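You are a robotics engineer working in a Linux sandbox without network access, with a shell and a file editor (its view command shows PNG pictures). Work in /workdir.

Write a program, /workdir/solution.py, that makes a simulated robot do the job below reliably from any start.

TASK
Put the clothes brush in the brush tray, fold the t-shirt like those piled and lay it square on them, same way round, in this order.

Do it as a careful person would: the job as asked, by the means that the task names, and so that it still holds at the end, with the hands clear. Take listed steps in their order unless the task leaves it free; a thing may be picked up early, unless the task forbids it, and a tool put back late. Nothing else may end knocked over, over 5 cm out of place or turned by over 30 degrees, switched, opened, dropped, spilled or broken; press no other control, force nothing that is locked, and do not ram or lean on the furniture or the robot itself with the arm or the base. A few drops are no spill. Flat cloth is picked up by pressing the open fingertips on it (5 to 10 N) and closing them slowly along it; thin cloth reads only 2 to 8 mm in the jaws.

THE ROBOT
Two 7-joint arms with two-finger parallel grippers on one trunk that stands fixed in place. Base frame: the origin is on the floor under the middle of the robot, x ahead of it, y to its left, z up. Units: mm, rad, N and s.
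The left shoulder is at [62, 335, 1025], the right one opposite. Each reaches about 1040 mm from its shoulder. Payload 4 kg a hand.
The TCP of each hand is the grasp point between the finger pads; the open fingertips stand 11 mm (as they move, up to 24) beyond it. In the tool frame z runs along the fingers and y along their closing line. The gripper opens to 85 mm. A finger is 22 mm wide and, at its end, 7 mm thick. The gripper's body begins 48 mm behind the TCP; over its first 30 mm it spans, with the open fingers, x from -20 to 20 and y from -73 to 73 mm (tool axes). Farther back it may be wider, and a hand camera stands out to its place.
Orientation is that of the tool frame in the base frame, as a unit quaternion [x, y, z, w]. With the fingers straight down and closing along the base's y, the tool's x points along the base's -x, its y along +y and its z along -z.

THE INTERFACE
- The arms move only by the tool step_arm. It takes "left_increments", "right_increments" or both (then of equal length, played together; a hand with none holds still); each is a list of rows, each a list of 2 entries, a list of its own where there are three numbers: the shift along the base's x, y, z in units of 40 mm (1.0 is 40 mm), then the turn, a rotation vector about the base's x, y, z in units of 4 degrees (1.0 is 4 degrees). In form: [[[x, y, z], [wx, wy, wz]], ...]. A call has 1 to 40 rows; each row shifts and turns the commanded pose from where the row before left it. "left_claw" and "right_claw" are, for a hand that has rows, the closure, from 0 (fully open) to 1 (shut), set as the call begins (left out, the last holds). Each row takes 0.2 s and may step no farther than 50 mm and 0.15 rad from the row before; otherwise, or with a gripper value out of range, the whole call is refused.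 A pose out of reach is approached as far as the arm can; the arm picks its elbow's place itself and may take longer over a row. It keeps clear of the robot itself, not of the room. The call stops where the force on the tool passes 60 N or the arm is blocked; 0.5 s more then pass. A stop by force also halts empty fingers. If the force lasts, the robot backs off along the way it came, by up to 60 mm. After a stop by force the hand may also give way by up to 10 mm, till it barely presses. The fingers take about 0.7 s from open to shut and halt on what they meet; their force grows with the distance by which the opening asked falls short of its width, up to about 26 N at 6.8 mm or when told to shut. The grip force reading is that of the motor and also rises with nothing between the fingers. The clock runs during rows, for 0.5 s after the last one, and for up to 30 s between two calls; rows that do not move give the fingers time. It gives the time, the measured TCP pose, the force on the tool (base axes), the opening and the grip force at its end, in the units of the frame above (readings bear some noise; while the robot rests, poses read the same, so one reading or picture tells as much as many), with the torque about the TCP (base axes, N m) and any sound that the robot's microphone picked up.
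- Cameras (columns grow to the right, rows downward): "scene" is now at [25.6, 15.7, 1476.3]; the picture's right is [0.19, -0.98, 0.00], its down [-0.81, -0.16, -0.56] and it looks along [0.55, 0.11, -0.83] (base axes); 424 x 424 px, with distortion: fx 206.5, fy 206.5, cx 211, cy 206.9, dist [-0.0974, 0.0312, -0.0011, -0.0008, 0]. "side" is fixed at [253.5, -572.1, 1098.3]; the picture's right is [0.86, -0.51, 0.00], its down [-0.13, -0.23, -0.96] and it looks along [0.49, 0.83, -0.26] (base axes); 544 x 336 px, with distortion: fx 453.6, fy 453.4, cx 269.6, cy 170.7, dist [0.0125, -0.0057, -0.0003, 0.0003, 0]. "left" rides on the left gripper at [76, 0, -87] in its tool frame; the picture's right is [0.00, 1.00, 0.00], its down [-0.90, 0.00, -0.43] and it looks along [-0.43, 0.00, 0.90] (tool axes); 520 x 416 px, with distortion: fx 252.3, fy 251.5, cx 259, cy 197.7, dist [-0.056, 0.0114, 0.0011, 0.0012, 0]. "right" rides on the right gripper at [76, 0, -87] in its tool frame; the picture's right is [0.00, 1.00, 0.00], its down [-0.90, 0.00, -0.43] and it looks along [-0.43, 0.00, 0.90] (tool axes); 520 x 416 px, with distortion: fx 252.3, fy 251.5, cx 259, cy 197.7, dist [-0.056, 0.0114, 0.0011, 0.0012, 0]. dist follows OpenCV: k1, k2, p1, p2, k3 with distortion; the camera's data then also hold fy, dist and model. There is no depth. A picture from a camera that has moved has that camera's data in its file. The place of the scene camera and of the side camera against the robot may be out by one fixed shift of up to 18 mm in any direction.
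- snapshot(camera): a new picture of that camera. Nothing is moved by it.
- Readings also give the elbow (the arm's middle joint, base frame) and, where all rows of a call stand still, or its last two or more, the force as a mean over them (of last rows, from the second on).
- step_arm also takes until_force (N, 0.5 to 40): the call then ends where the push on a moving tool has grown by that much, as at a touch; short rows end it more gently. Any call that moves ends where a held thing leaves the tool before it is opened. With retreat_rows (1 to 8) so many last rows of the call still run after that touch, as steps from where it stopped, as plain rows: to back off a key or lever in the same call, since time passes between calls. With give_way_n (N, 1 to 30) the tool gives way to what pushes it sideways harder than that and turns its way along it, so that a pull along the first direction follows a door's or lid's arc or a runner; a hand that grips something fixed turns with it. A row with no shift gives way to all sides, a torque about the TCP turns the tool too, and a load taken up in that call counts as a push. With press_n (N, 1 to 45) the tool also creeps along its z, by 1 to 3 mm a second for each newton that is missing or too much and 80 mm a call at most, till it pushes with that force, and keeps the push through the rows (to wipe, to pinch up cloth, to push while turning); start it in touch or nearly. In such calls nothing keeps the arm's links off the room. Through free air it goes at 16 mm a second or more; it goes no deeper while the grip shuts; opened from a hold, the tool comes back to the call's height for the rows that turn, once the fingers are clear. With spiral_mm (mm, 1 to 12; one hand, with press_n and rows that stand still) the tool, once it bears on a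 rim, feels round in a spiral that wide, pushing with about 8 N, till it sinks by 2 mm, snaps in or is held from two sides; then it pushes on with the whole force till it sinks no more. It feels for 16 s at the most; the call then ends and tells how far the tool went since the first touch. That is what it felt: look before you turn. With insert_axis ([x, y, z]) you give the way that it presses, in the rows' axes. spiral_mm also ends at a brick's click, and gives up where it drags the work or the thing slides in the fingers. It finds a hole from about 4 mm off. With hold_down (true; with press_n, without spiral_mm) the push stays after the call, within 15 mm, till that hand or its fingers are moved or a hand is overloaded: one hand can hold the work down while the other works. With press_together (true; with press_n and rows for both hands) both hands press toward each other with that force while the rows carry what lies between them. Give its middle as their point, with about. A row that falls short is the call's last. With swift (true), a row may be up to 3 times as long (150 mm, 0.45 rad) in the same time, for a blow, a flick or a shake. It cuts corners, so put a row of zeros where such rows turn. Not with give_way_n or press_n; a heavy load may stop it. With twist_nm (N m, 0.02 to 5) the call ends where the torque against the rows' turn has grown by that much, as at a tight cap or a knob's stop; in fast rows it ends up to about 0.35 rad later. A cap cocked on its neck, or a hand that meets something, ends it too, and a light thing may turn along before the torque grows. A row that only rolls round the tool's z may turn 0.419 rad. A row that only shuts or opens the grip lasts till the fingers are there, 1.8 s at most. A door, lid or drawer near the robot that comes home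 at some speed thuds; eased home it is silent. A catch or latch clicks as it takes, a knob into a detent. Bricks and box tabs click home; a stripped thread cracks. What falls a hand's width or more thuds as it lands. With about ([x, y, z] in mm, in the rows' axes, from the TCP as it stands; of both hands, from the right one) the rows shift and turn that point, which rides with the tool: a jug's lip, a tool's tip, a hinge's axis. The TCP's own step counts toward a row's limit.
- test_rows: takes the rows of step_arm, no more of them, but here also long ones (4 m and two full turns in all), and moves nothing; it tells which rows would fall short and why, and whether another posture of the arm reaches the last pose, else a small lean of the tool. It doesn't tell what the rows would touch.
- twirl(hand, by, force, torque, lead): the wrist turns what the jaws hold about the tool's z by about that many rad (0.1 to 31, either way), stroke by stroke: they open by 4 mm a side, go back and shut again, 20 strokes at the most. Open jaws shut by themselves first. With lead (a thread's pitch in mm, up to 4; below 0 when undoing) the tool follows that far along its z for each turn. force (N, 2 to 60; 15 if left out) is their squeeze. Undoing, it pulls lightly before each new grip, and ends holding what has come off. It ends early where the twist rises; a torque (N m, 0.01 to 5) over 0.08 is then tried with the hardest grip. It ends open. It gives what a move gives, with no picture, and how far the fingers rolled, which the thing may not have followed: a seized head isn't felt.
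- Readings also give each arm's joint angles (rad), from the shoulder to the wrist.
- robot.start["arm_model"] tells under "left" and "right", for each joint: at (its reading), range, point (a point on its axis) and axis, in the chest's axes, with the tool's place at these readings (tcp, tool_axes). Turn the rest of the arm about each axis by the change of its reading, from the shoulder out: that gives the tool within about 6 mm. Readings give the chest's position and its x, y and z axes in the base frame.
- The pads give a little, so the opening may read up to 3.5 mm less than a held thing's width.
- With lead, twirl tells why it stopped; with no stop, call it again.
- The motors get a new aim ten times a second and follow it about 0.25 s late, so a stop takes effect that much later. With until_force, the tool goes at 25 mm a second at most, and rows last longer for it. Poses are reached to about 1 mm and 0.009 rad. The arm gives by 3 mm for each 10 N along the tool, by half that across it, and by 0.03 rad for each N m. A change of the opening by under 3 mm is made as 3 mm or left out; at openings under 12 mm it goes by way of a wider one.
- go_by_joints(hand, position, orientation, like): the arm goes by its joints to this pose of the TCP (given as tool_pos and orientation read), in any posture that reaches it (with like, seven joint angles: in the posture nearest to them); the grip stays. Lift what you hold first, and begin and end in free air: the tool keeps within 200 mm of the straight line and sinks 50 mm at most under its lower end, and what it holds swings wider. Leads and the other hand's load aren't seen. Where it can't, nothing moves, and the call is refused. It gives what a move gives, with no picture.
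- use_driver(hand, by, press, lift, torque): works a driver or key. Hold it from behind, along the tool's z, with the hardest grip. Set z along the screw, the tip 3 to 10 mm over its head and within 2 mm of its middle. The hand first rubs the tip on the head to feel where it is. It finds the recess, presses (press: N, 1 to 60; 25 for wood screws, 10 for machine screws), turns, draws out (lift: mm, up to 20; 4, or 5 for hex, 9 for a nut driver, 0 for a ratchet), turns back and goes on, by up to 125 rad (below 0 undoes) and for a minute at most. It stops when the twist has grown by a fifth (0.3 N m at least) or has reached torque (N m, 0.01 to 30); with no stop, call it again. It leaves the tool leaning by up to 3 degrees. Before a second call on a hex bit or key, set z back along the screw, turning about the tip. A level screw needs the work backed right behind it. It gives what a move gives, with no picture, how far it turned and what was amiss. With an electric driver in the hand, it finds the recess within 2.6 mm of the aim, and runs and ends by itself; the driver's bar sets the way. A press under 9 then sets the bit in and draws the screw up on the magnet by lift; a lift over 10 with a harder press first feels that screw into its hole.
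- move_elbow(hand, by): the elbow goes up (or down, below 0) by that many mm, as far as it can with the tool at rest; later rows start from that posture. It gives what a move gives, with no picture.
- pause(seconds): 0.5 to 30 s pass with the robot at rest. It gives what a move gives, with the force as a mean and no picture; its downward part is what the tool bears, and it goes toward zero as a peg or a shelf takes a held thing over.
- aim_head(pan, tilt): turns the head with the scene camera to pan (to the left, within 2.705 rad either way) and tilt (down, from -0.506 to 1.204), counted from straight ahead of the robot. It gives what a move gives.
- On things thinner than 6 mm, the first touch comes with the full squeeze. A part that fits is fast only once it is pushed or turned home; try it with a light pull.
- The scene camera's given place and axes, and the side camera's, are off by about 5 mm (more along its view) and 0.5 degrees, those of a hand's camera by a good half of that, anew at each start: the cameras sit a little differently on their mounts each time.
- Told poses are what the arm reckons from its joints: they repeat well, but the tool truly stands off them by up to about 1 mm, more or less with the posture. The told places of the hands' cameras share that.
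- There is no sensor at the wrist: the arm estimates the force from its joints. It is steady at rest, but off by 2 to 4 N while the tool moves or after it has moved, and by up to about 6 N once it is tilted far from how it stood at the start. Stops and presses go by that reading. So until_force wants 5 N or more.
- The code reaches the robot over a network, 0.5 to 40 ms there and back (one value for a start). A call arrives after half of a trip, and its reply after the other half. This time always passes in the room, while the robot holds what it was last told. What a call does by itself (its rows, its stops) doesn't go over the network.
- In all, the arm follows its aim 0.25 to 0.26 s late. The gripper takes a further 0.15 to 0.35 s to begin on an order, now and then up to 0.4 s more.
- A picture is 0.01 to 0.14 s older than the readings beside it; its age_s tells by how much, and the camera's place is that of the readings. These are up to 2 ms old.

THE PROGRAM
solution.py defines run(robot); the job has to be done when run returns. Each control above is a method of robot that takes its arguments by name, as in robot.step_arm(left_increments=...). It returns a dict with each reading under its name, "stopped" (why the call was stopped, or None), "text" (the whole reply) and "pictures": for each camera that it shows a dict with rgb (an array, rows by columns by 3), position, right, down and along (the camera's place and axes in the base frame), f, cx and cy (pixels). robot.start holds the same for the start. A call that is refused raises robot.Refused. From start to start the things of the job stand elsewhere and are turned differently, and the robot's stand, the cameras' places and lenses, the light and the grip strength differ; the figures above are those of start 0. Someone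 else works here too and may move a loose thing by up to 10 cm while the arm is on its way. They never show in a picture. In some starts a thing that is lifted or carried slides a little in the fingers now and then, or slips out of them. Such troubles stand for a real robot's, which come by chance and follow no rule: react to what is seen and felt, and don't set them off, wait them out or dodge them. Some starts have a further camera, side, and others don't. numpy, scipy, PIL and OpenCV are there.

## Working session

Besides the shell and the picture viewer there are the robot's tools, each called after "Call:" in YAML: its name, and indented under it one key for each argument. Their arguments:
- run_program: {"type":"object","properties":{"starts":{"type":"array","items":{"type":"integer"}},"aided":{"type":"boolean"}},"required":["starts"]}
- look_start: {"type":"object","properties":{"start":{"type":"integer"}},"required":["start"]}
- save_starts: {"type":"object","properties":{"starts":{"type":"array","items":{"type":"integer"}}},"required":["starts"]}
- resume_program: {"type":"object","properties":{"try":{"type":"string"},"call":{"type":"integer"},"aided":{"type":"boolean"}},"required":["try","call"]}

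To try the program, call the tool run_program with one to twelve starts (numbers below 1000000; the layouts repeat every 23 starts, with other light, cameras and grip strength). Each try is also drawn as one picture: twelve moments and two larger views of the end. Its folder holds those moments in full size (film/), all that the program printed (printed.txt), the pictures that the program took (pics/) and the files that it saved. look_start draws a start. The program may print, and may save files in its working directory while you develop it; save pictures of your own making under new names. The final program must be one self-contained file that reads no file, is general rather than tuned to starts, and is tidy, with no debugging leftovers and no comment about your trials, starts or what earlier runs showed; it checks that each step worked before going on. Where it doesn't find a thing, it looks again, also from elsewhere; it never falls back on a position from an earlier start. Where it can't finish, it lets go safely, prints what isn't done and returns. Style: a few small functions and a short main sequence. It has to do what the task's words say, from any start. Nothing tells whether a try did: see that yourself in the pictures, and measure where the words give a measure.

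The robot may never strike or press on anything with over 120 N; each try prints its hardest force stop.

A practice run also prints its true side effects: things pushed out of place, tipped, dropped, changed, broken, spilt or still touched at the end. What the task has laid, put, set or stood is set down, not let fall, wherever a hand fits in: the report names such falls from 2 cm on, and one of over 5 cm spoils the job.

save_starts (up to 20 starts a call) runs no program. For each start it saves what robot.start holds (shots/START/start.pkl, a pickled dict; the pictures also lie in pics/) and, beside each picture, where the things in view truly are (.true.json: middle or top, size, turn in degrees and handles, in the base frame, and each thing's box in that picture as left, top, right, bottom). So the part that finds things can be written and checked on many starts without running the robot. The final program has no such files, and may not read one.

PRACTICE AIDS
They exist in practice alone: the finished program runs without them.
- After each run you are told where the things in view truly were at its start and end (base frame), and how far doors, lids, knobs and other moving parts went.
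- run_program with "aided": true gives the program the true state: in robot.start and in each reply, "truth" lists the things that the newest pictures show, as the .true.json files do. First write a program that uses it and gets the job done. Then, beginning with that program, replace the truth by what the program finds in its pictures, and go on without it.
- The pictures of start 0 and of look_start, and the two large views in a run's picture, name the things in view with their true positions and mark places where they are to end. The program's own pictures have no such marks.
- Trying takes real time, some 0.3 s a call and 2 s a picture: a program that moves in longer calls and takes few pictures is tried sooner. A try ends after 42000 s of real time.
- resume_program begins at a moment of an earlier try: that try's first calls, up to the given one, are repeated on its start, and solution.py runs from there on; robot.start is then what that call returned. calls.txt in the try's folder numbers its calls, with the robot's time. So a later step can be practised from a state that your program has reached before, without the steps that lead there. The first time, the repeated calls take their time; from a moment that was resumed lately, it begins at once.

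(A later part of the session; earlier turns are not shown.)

```bash
cd /workdir; cat dev/route.py; cat dev/e7.py; cat dev/fin.py; cat dev/fin2.py; cat dev/seq.py
```

```text
def strip_frame(F,rot=62,uc=165,vc=0):
    c=F.p(uc,vc,0); return Frame(Frame(c,F.yaw+rot).p(-223,0,0),F.yaw+rot)
def route(G,P,A=205,d=95,out=35,a0=80):
    """G: frame at the pinch, heading to the collar. -> list of (point, heading) for the hitch"""
    p0=P.local(G.o)[:2]; y0=G.yaw-P.yaw
    dirn=lambda a: np.array([np.cos(np.radians(a)),np.sin(np.radians(a))])
    p3=np.array([A,0])+d*dirn(a0); p1=p0+dirn(y0-25)*170; p2=np.array([A+out+45,-190.])
    t=np.linspace(0,1,200)[:,None]; c=(1-t)**3*p0+3*t*(1-t)**2*p1+3*t*t*(1-t)*p2+t**3*p3
    L=np.r_[0,np.cumsum(np.linalg.norm(np.diff(c,axis=0),axis=1))]
    c=c[np.searchsorted(L,np.linspace(0,L[-1],int(L[-1]/25)+1)[1:]-1e-6)]
    pts=[]; y=y0; q=p0-d*dirn(y0)
    for p in c:
        e=p-q; y=np.degrees(np.arctan2(e[1],e[0])); q=p-d*dirn(y); pts.append((p,y))
    n=len(pts); q0=q; y1=y
    for k in np.arange(1,9)/8:
        y=y1*(1-k); pts.append((q0*[1,1-k]+d*dirn(y),y))
    return [(P.p(*p,0),P.yaw+y) for p,y in pts],n
DRY=False
LOW=45 if DRY else -99
def sides(b,F,S,C,lay,W=42,UL=388,UR=35):
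    def pose(G,v,h,st=3,sd=0,dv=0,dh=0):
        h=max(h,LOW)
        return easy('left',hand(G,UL+st,v+dv,h+dh+3,lean=44,side=sd),715),easy('right',hand(G,UR,v,h+1.5,lean=32,side=sd),715)
    def path(pts,**k):
        P=[pose(*p) for p in pts]
        return b.move(left=[p[0] for p in P],right=[p[1] for p in P],**k)
    path([(F,-C,150,0),(F,-C,40,0)],step=48,claw=1-W/85)
    path([(F,-C,5,0)],step=20)
    if not DRY: b.still(['left','right'],2,claw=1,press_n=7,tag='shut')
    path([(F,-C,60,0)],step=30); b.sync('left'); b.sync('right')
    path([(blend(F,S,k),-C+40*k,60+295*k,3,-24*k) for k in np.arange(1,9)/8],step=48)
    path([(S,-45,335,3,-22)]+[(S,v,h,3,sd,dv,dh) for v,h,sd,dv,dh in lay],step=28)
    b.still(['left','right'],1,claw=0.7)
    v=lay[-1][0]
    path([(S,v-27,20,3,-5),(S,v-42,120,3,-20)],step=30)
    b.move(left=S.tip(223,0,260,25),right=(np.array([560,-90,960.]),down(65,80,180)),step=48,claw=0)
LAYS={2:[(85,205,0,-16,16),(75,135,10,-10,0),(10,62,0,0,0),(-80,12,0,0,0)],
      5:[(85,200,0,-14,14),(72,135,10,-9,0),(8,62,0,0,0),(-78,12,0,0,0)],
      6:[(88,196,0,-14,14),(15,75,0,-4,0),(-80,12,0,0,0)]}
def at(p,yaw,h,tilt=0): return easy('left',Frame(p,yaw-90).tip(0,0,h,0,tilt),712)
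def run(robot):
    b=Bot(robot); F=shirt_frame(b); S=strip_frame(F); n=which(robot)
    H,d,lay,C,W=V={0:(110,95,2,92,85),3:(95,110,2,92,85),6:(125,85,2,92,85),11:(110,95,5,92,85),13:(125,85,5,92,85),14:(95,110,5,92,85),
       18:(110,95,2,92,65),19:(110,95,5,92,65),21:(110,85,6,92,85),22:(80,120,2,92,85),10:(110,95,6,92,85),8:(95,100,6,92,65)}[n]; print('variant',n,V)
    roll_round(b); P=b.P=pile_frame(b,F); print('pile',P.o,P.yaw); brush(b); sides(b,F,S,C,LAYS[lay])
    print('S',S.o,S.yaw)
    if not DRY: S=measure_strip(b.snap('left')[0],S)
    G=Frame(S.p(221,0,0),S.yaw)
    b.move(left=[at(G.o,G.yaw,100),at(G.o,G.yaw,max(30,LOW))],step=48,claw=1-W/85)
    if not DRY:
        b.move(left=Frame(G.o,G.yaw-90).tip(0,0,8,ext=ext(W)),step=15)
        for c in (64,42):
            if c<W-5: b.still(['left'],1,claw=1-c/85,press_n=7)
        b.still(['left'],2,claw=1,press_n=7,tag='shut2')
    b.move(left=at(G.o,G.yaw,50),step=25); b.sync('left')
    b.move(left=at(G.o,G.yaw,H),step=25)
    b.snap('right')
    pts,k=route(G,P,d=d)
    b.move(left=[at(p,y,H) for p,y in pts[:k//2]],step=28,tag='drag'); b.snap('right')
    b.move(left=[at(p,y,H) for p,y in pts[k//2:k]],step=28,tag='drag'); b.snap('right')
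    b.move(left=[at(p,y,H) for p,y in pts[k:]],step=28,tag='swing'); b.snap('right')
    Hf=max(H,105)+10
    b.move(left=[at(P.p(u,0,0),P.yaw,h) for u,h in ((240,(H+Hf)/2),(190,Hf),(140,Hf),(90,Hf))],step=22,tag='flip'); b.snap('right')
    b.move(left=[at(P.p(20,0,0),P.yaw,(Hf+65)/2,35),at(P.p(-72,0,0),P.yaw,60,50)],step=22,tag='lay')
    b.snap('right')
    p,R=b.cmd['left']; up=R.apply([0,1,0]); up*=np.sign(up[2])
    b.move(left=(p+up*20,R),step=6,claw=0.35,hold=2)
    b.move(left=[at(P.p(-125,0,0),P.yaw,115,40),at(P.p(-100,0,0),P.yaw,220,20),P.tip(-42,0,280,25)],step=35)
    b.still(['left'],1,claw=0)
    b.snap('right','left')
import sys,glob,re,numpy as np,cv2
sys.path.insert(0,'dev'); from vis import *
out=sys.argv[1]; ims=[]
for d in sys.argv[2:]:
    L=open(d+'/log.txt').read(); m=re.search(r'pile \[\s*([-\d.]+)\s+([-\d.]+)\s+[-\d.]+\s*\] ([-\d.e]+)',L); x,y,a=map(float,m.groups())
    f=sorted(glob.glob(d+'/pics/*_left.png'))[-1]; c=load(f[:-4])
    im=grid(rect(c,792,(x,y),np.radians(a),(-180,180),(-160,160),0.8),(-180,180),(-160,160),0.8)
    cv2.rectangle(im,(int((160-94.5)/.8),int((180-114.5)/.8)),(int((160+94.5)/.8),int((180+114.5)/.8)),(0,255,0),1)
    cv2.putText(im,d[5:],(150,25),0,0.5,(255,255,255),1)
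    ims.append(im)
while len(ims)%4: ims.append(ims[0]*0)
cv2.imwrite(out,np.vstack([np.hstack(ims[i:i+4]) for i in range(0,len(ims),4)]))
import sys,glob,re,numpy as np,cv2
sys.path.insert(0,'dev'); from vis import *
out=sys.argv[1]; ims=[]
for d in sys.argv[2:]:
    L=open(d+'/log.txt').read(); m=re.search(r'pile \[\s*([-\d.]+)\s+([-\d.]+)\s+[-\d.]+\s*\] ([-\d.e]+)',L); x,y,a=map(float,m.groups())
    f=sorted(glob.glob(d+'/pics/*_right.png'))[-1]; c=load(f[:-4])
    u,v=project(c,[x,y,780]).astype(int)
    im=c['rgb'][max(0,v-45):v+35,u-65:u+65,::-1]; im=cv2.resize(im,(400,246),interpolation=cv2.INTER_CUBIC)
    cv2.putText(im,d[5:],(150,25),0,0.5,(255,255,255),1)
    ims.append(im)
while len(ims)%4: ims.append(ims[0]*0)
cv2.imwrite(out,np.vstack([np.hstack(ims[i:i+4]) for i in range(0,len(ims),4)]))
import sys,glob,re,numpy as np,cv2,os
sys.path.insert(0,'dev'); from vis import *
# crops round the orange things
out=sys.argv[1]; cols=int(sys.argv[2]); ims=[]
for f in sys.argv[3:]:
    im=cv2.imread(f); a=im.astype(float); m=((a[...,1]<0.62*a[...,2])&(a[...,2]>50)).astype(np.uint8)
    m=cv2.morphologyEx(m,cv2.MORPH_OPEN,np.ones((3,3))); ys,xs=np.nonzero(m)
    if len(xs)<20: xs=np.array([0,im.shape[1]]); ys=np.array([0,im.shape[0]])
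    cx,cy=(xs.min()+xs.max())/2,(ys.min()+ys.max())/2; w=max(np.ptp(xs),np.ptp(ys)*4/3)+30; k=400/w
    im=cv2.warpAffine(im,np.array([[k,0,200-k*cx],[0,k,150-k*cy]]),(400,300),flags=cv2.INTER_CUBIC)
    cv2.putText(im,f.split('/')[1]+' '+os.path.basename(f)[:-4],(4,14),0,0.45,(0,255,255),1); ims.append(im)
while len(ims)%cols: ims.append(ims[0]*0)
cv2.imwrite(out,np.vstack([np.hstack(ims[i:i+cols]) for i in range(0,len(ims),cols)]))
```

```bash
cd /workdir; D=$(for n in 0 3 6 13 14 21 22 8 18 19; do echo runs/015_start$n; done); python3 dev/fin.py pics/f15.png $D; python3 dev/fin2.py pics/f15s.png $D; for d in $D; do echo $d; grep -E "variant|strip|logo" $d/log.txt; grep -E "truth|pile at" $d/log.txt | tail -3; done; tail -12 runs/015_start11/log.txt
```

```text
runs/015_start0
variant 0 (110, 95, 2, 92, 85)
strip hem 0 len 448 edges {20: (70, -98, 168), 80: (73, -95, 168), 150: (78, -94, 172), 220: (82, -94, 176), 280: (81, -94, 175), 340: (80, -94, 174), 390: (78, -95, 173)}
logo off 2.0
   pile at [0. 0.] 0.0
   truth ('own_corners', [[108, -6, 52], [112, -29, 45], [28, 29, 57], [36, -49, 65]]) ('neck', [102, 20, 58]) ('centre', [3, 6, 59]) 832.0 0.24
   pile at [0. 0.] 0.0
runs/015_start3
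variant 3 (95, 110, 2, 92, 85)
strip hem -1 len 447 edges {20: (77, -100, 177), 80: (76, -97, 173), 150: (76, -96, 172), 220: (76, -97, 173), 280: (75, -98, 173), 340: (73, -96, 169), 390: (63, -99, 162)}
logo off 0.7
   pile at [-6.  1.] 1.0
   truth ('own_corners', [[101, 14, 53], [114, -22, 53], [41, 38, 56], [40, -49, 57]]) ('neck', [95, 18, 55]) ('centre', [5, 4, 60]) 834.0 0.22
   pile at [-6.  1.] 1.0
runs/015_start6
variant 6 (125, 85, 2, 92, 85)
strip hem -7 len 450 edges {20: (67, -98, 165), 80: (72, -93, 165), 150: (76, -92, 168), 220: (78, -93, 171), 280: (79, -92, 171), 340: (76, -92, 168), 390: (73, -92, 165)}
logo off 5.5
   pile at [0. 0.] 0.0
   truth ('own_corners', [[94, 2, 51], [101, -30, 47], [40, 30, 54], [49, -28, 58]]) ('neck', [106, 31, 48]) ('centre', [1, 2, 56]) 822.0 0.25
   pile at [0. 0.] 0.0
runs/015_start13
variant 13 (125, 85, 5, 92, 85)
strip hem -2 len 444 edges {20: (64, -102, 166), 80: (65, -98, 163), 150: (67, -97, 164), 220: (68, -97, 165), 280: (65, -99, 164), 340: (64, -99, 163), 390: (61, -99, 160)}
logo off 3.8
   pile at [0. 0.] 0.0
   truth ('own_corners', [[108, 9, 52], [105, 3, 53], [33, 43, 55], [16, -46, 51]]) ('neck', [101, 11, 55]) ('centre', [0, 3, 57]) 824.0 0.23
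   pile at [0. 0.] 0.0
runs/015_start14
variant 14 (95, 110, 5, 92, 85)
strip hem 0 len 444 edges {20: (68, -107, 175), 80: (70, -99, 169), 150: (73, -96, 169), 220: (75, -96, 171), 280: (76, -95, 171), 340: (79, -95, 174), 390: (81, -96, 177)}
logo off 0.5
   pile at [0. 0.] 0.0
   truth ('own_corners', [[102, -3, 52], [103, -30, 52], [15, 24, 55], [36, -48, 52]]) ('neck', [96, 22, 53]) ('centre', [-4, 1, 55]) 825.0 0.26
   pile at [0. 0.] 0.0
runs/015_start21
variant 21 (110, 85, 6, 92, 85)
strip hem 1 len 439 edges {20: (80, -97, 177), 80: (83, -95, 178), 150: (86, -93, 179), 220: (86, -93, 179), 280: (83, -93, 176), 340: (82, -93, 175), 390: (77, -93, 170)}
logo off -2.9
   pile at [0. 0.] 0.0
   truth ('own_corners', [[104, 2, 61], [118, -17, 44], [26, 3, 57], [23, -42, 64]]) ('neck', [102, -5, 66]) ('centre', [3, -1, 58]) 824.0 0.24
   pile at [-1.  0.] 0.0
runs/015_start22
variant 22 (80, 120, 2, 92, 85)
strip hem 1 len 441 edges {20: (62, -102, 164), 80: (66, -98, 164), 150: (70, -98, 168), 220: (75, -98, 173), 280: (75, -97, 172), 340: (74, -96, 170), 390: (71, -95, 166)}
logo off 2.9
   pile at [0. 0.] 0.0
   truth ('own_corners', [[104, 9, 52], [117, -41, 53], [30, 30, 54], [36, -65, 51]]) ('neck', [98, 7, 53]) ('centre', [2, 2, 56]) 833.0 0.24
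   pile at [0. 0.] 0.0
runs/015_start8
variant 8 (95, 100, 6, 92, 65)
strip hem -7 len 451 edges {20: (82, -102, 184), 80: (85, -101, 186), 150: (88, -100, 188), 220: (89, -100, 189), 280: (88, -100, 188), 340: (86, -101, 187), 390: (84, -103, 187)}
logo off -3.6
   pile at [-24.  -3.] 2.0
   truth ('own_corners', [[115, -8, 46], [115, -32, 20], [66, 27, 55], [67, -34, 57]]) ('neck', [122, -3, 41]) ('centre', [26, -1, 56]) 823.0 0.24
   pile at [-24.  -3.] 2.0
runs/015_start18
variant 18 (110, 95, 2, 92, 65)
strip hem 4 len 437 edges {20: (80, -96, 176), 80: (81, -95, 176), 150: (82, -95, 177), 220: (82, -97, 179), 280: (79, -98, 177), 340: (75, -99, 174), 390: (70, -99, 169)}
logo off -0.8
   pile at [-19.   1.] 2.0
   truth ('own_corners', [[118, -15, 26], [122, -47, 19], [43, 41, 58], [60, -19, 65]]) ('neck', [109, 12, 43]) ('centre', [21, 1, 58]) 829.0 0.23
   pile at [-19.   1.] 2.0
runs/015_start19
variant 19 (110, 95, 5, 92, 65)
strip hem 1 len 443 edges {20: (78, -95, 173), 80: (77, -90, 167), 150: (76, -91, 167), 220: (74, -92, 166), 280: (71, -92, 163), 340: (67, -92, 159), 390: (61, -93, 154)}
logo off 3.9
   pile at [-9. -0.] 2.0
   truth ('own_corners', [[133, -3, 47], [130, -27, 39], [36, 37, 60], [20, -60, 52]]) ('neck', [110, 40, 54]) ('centre', [18, 3, 59]) 833.0 0.23
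   pile at [-9. -0.] 2.0
right_orientation: [0.961, 0.059, 0.269, -0.014]
right_ft_force: [-0.2, 0.6, -1.8]
right_moment: [0.19, -0.4, -0.3]
right_grip_width: 3.9
right_grip_force: 5.3
right_joint angles: [1.363, 0.946, 0.949, 1.775, -1.089, 0.414, 0.237]
right_elbow: [139.0, 5.0, 1266.8]
left joints allow a turn about the tool's z of: [4.189, -0.175]
right joints allow a turn about the tool's z of: [3.491, -4.712]
chest position: [-0.0, 0.0, 1024.8]
chest axes: [[1.0, 0.0, 0.0], [0.0, 1.0, 0.0], [0.0, 0.0, 1.0]]
head pan, tilt: [0.087, 0.922]
```

View /workdir/pics/f15.png

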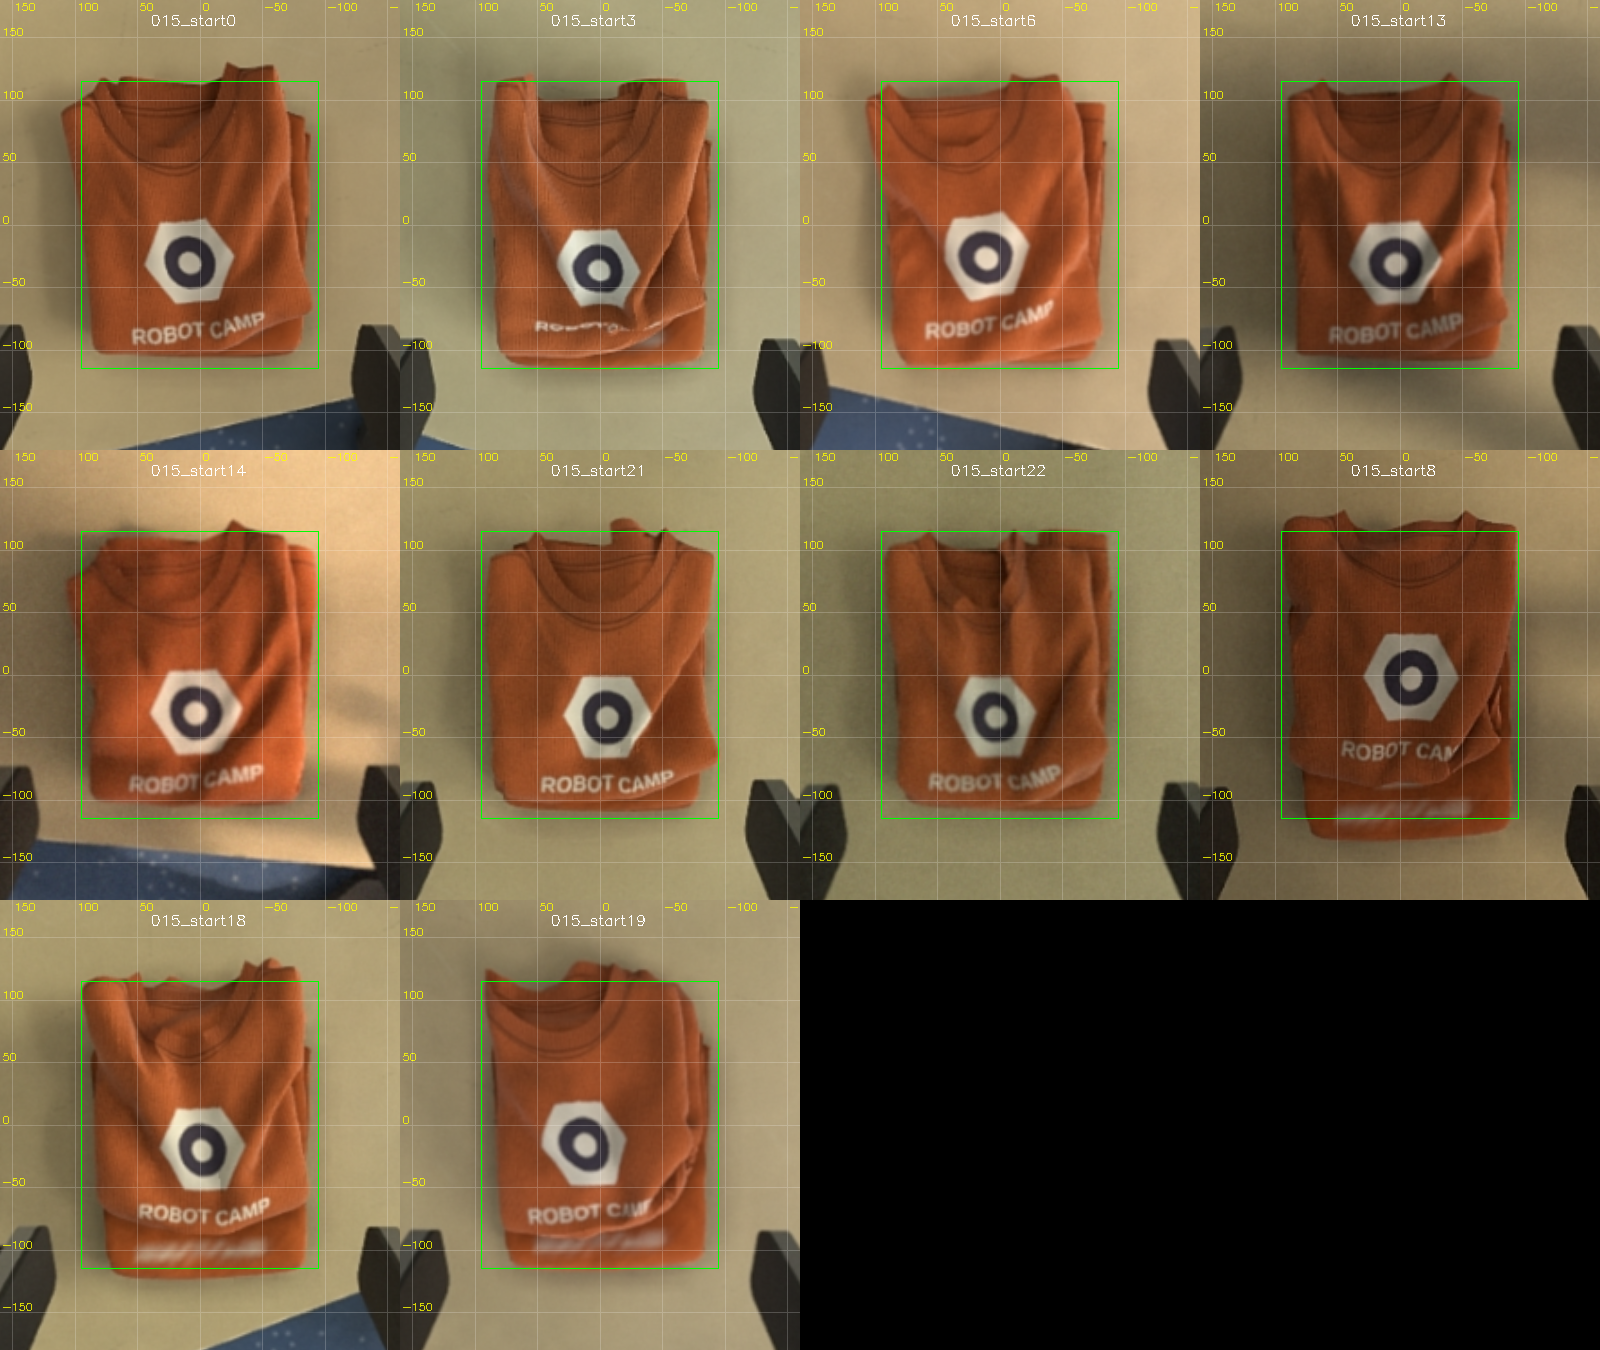

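View /workdir/pics/f15s.png

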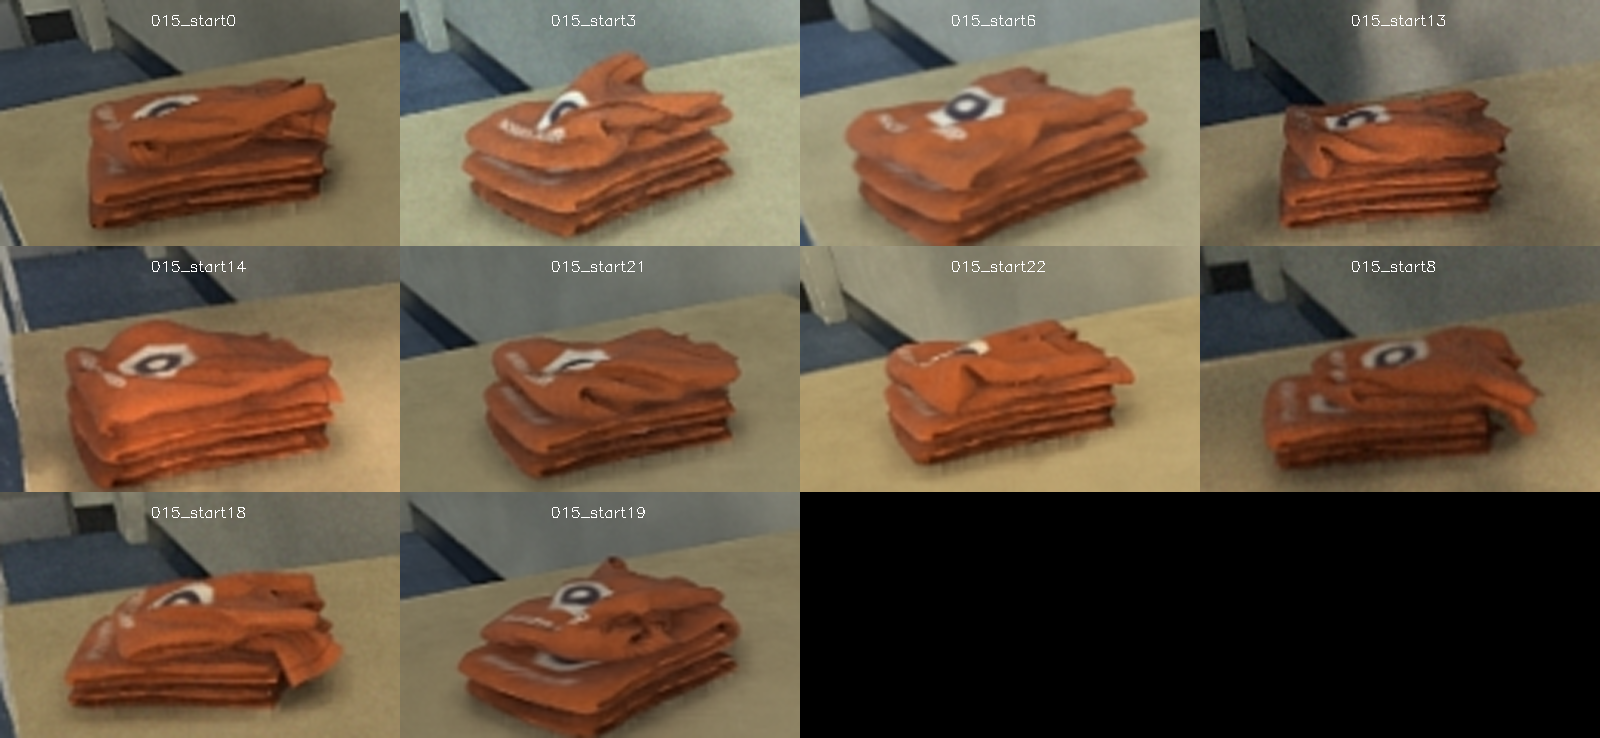

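```bash
cd /workdir; ls runs/015_start0/pics; python3 dev/seq.py pics/s.png 4 $(for n in 0 13 21; do ls runs/015_start$n/pics/*_left.png | tail -2 | head -1;  ls runs/015_start$n/pics/*_right.png | tail -7; done); grep -E "truth" runs/015_start0/log.txt runs/015_start13/log.txt; grep -B3 -A25 "shut t" runs/015_start11/log.txt | cut -c1-400 | head -40
```

```text
000_left.json
000_left.png
000_right.json
000_right.png
000_scene.json
000_scene.png
000_side.json
000_side.png
003_left.json
003_left.png
006_right.json
006_right.png
027_left.json
027_left.png
037_right.json
037_right.png
040_right.json
040_right.png
042_right.json
042_right.png
045_right.json
045_right.png
047_right.json
047_right.png
050_right.json
050_right.png
055_right.json
055_right.png
056_left.json
056_left.png
runs/015_start0/log.txt:   truth ('own_corners', [[58, -562, 2], [76, -575, 2], [136, -245, 7], [198, -263, 1]]) ('neck', [163, -156, 2]) ('centre', [114, -347, 8]) 768.0 0.51
runs/015_start0/log.txt:   truth ('own_corners', [[56, -478, 1], [84, -494, 1], [106, -330, 25], [168, -366, 16]]) ('neck', [143, -242, 2]) ('centre', [106, -359, 51]) 883.0 0.3
runs/015_start0/log.txt:   truth ('own_corners', [[164, -278, 1], [186, -299, 2], [208, -187, 30], [271, -220, 22]]) ('neck', [238, -114, 2]) ('centre', [221, -186, 51]) 882.0 0.22
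runs/015_start0/log.txt:   truth ('own_corners', [[248, -43, 1], [266, -48, 2], [223, 55, 32], [294, 61, 31]]) ('neck', [212, 117, 2]) ('centre', [230, 62, 52]) 882.0 0.19
runs/015_start0/log.txt:   truth ('own_corners', [[226, -31, 2], [245, -62, 1], [310, 35, 25], [348, -20, 1]]) ('neck', [381, 91, 2]) ('centre', [316, 16, 49]) 889.0 0.24
runs/015_start0/log.txt:   truth ('own_corners', [[132, -35, 1], [142, -76, 1], [149, 24, 40], [159, -50, 39]]) ('neck', [218, 23, 2]) ('centre', [131, 2, 63]) 894.0 0.18
runs/015_start0/log.txt:   truth ('own_corners', [[108, -6, 52], [112, -29, 45], [28, 29, 57], [35, -49, 65]]) ('neck', [102, 20, 58]) ('centre', [3, 6, 60]) 835.0 0.23
runs/015_start0/log.txt:   truth ('own_corners', [[108, -6, 52], [112, -29, 45], [28, 29, 57], [36, -49, 65]]) ('neck', [102, 20, 58]) ('centre', [3, 6, 59]) 832.0 0.24
runs/015_start13/log.txt:   truth ('own_corners', [[-5, -643, 2], [14, -644, 1], [71, -302, 5], [114, -338, 1]]) ('neck', [100, -228, 2]) ('centre', [57, -422, 8]) 766.0 0.49
runs/015_start13/log.txt:   truth ('own_corners', [[4, -532, 2], [22, -538, 1], [39, -411, 27], [97, -458, 40]]) ('neck', [79, -339, 2]) ('centre', [51, -435, 64]) 897.0 0.24
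runs/015_start13/log.txt:   truth ('own_corners', [[160, -296, 2], [176, -303, 1], [204, -202, 25], [258, -247, 53]]) ('neck', [254, -151, 2]) ('centre', [216, -213, 63]) 898.0 0.2
runs/015_start13/log.txt:   truth ('own_corners', [[230, -29, 2], [248, -23, 1], [230, 81, 23], [288, 60, 60]]) ('neck', [281, 131, 2]) ('centre', [240, 71, 65]) 905.0 0.19
runs/015_start13/log.txt:   truth ('own_corners', [[224, 3, 2], [241, -11, 1], [317, 62, 42], [334, -5, 28]]) ('neck', [371, 84, 2]) ('centre', [311, 21, 63]) 896.0 0.19
runs/015_start13/log.txt:   truth ('own_corners', [[114, 6, 1], [122, -8, 1], [139, 46, 45], [128, -40, 51]]) ('neck', [197, 26, 2]) ('centre', [120, 6, 73]) 908.0 0.16
runs/015_start13/log.txt:   truth ('own_corners', [[107, 9, 52], [105, 3, 53], [32, 43, 55], [16, -46, 51]]) ('neck', [101, 11, 56]) ('centre', [-1, 3, 58]) 825.0 0.22
runs/015_start13/log.txt:   truth ('own_corners', [[108, 9, 52], [105, 3, 53], [33, 43, 55], [16, -46, 51]]) ('neck', [101, 11, 55]) ('centre', [0, 3, 57]) 824.0 0.23
move t=16.6 wall=27  | r [709.4, -232.5, 962.0] F[-1.5, 1.9, -0.5] w50.3 g0.1
move t=22.9 wall=36  | l [900.0, 67.4, 800.3] F[1.5, 3.0, -3.1] w41.7 g0.1 | r [552.7, 26.9, 800.7] F[-0.9, 0.9, -0.9] w42.5 g0.1
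move t=24.0 wall=52  | l [899.8, 68.3, 765.4] F[0.3, 2.3, -1.2] w41.7 g0.1 | r [553.3, 27.2, 766.2] F[-0.9, 2.6, -0.3] w42.5 g0.0
shut t=29.7 wall=262  | l [909.9, 66.3, 766.3] F[-3.1, 2.5, 6.5] w4.7 g4.3 | r [557.4, 26.9, 767.4] F[0.5, -0.3, 8.4] w3.9 g5.4
move t=30.8 wall=299  | l [898.4, 71.5, 808.3] F[0.4, 2.6, -3.1] w4.3 g2.7 | r [551.1, 28.1, 815.5] F[-0.2, 0.6, -1.8] w3.9 g5.3
time: 30.8
left_tool_pos: [898.4, 71.5, 808.3]
left_orientation: [0.928, 0.055, 0.368, -0.025]
left_ft_force: [0.4, 2.6, -3.1]
left_moment: [-0.33, -0.21, -0.14]
left_grip_width: 4.3
left_grip_force: 2.7
left_joint angles: [0.529, 1.262, 0.346, 0.724, 0.199, 0.552, -0.782]
left_elbow: [409.8, 133.1, 1151.0]
right_tool_pos: [551.1, 28.1, 815.5]
right_orientation: [0.961, 0.059, 0.269, -0.014]
right_ft_force: [-0.2, 0.6, -1.8]
right_moment: [0.19, -0.4, -0.3]
right_grip_width: 3.9
right_grip_force: 5.3
right_joint angles: [1.363, 0.946, 0.949, 1.775, -1.089, 0.414, 0.237]
right_elbow: [139.0, 5.0, 1266.8]
left joints allow a turn about the tool's z of: [4.189, -0.175]
right joints allow a turn about the tool's z of: [3.491, -4.712]
chest position: [-0.0, 0.0, 1024.8]
chest axes: [[1.0, 0.0, 0.0], [0.0, 1.0, 0.0], [0.0, 0.0, 1.0]]
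head pan, tilt: [0.087, 0.922]
```

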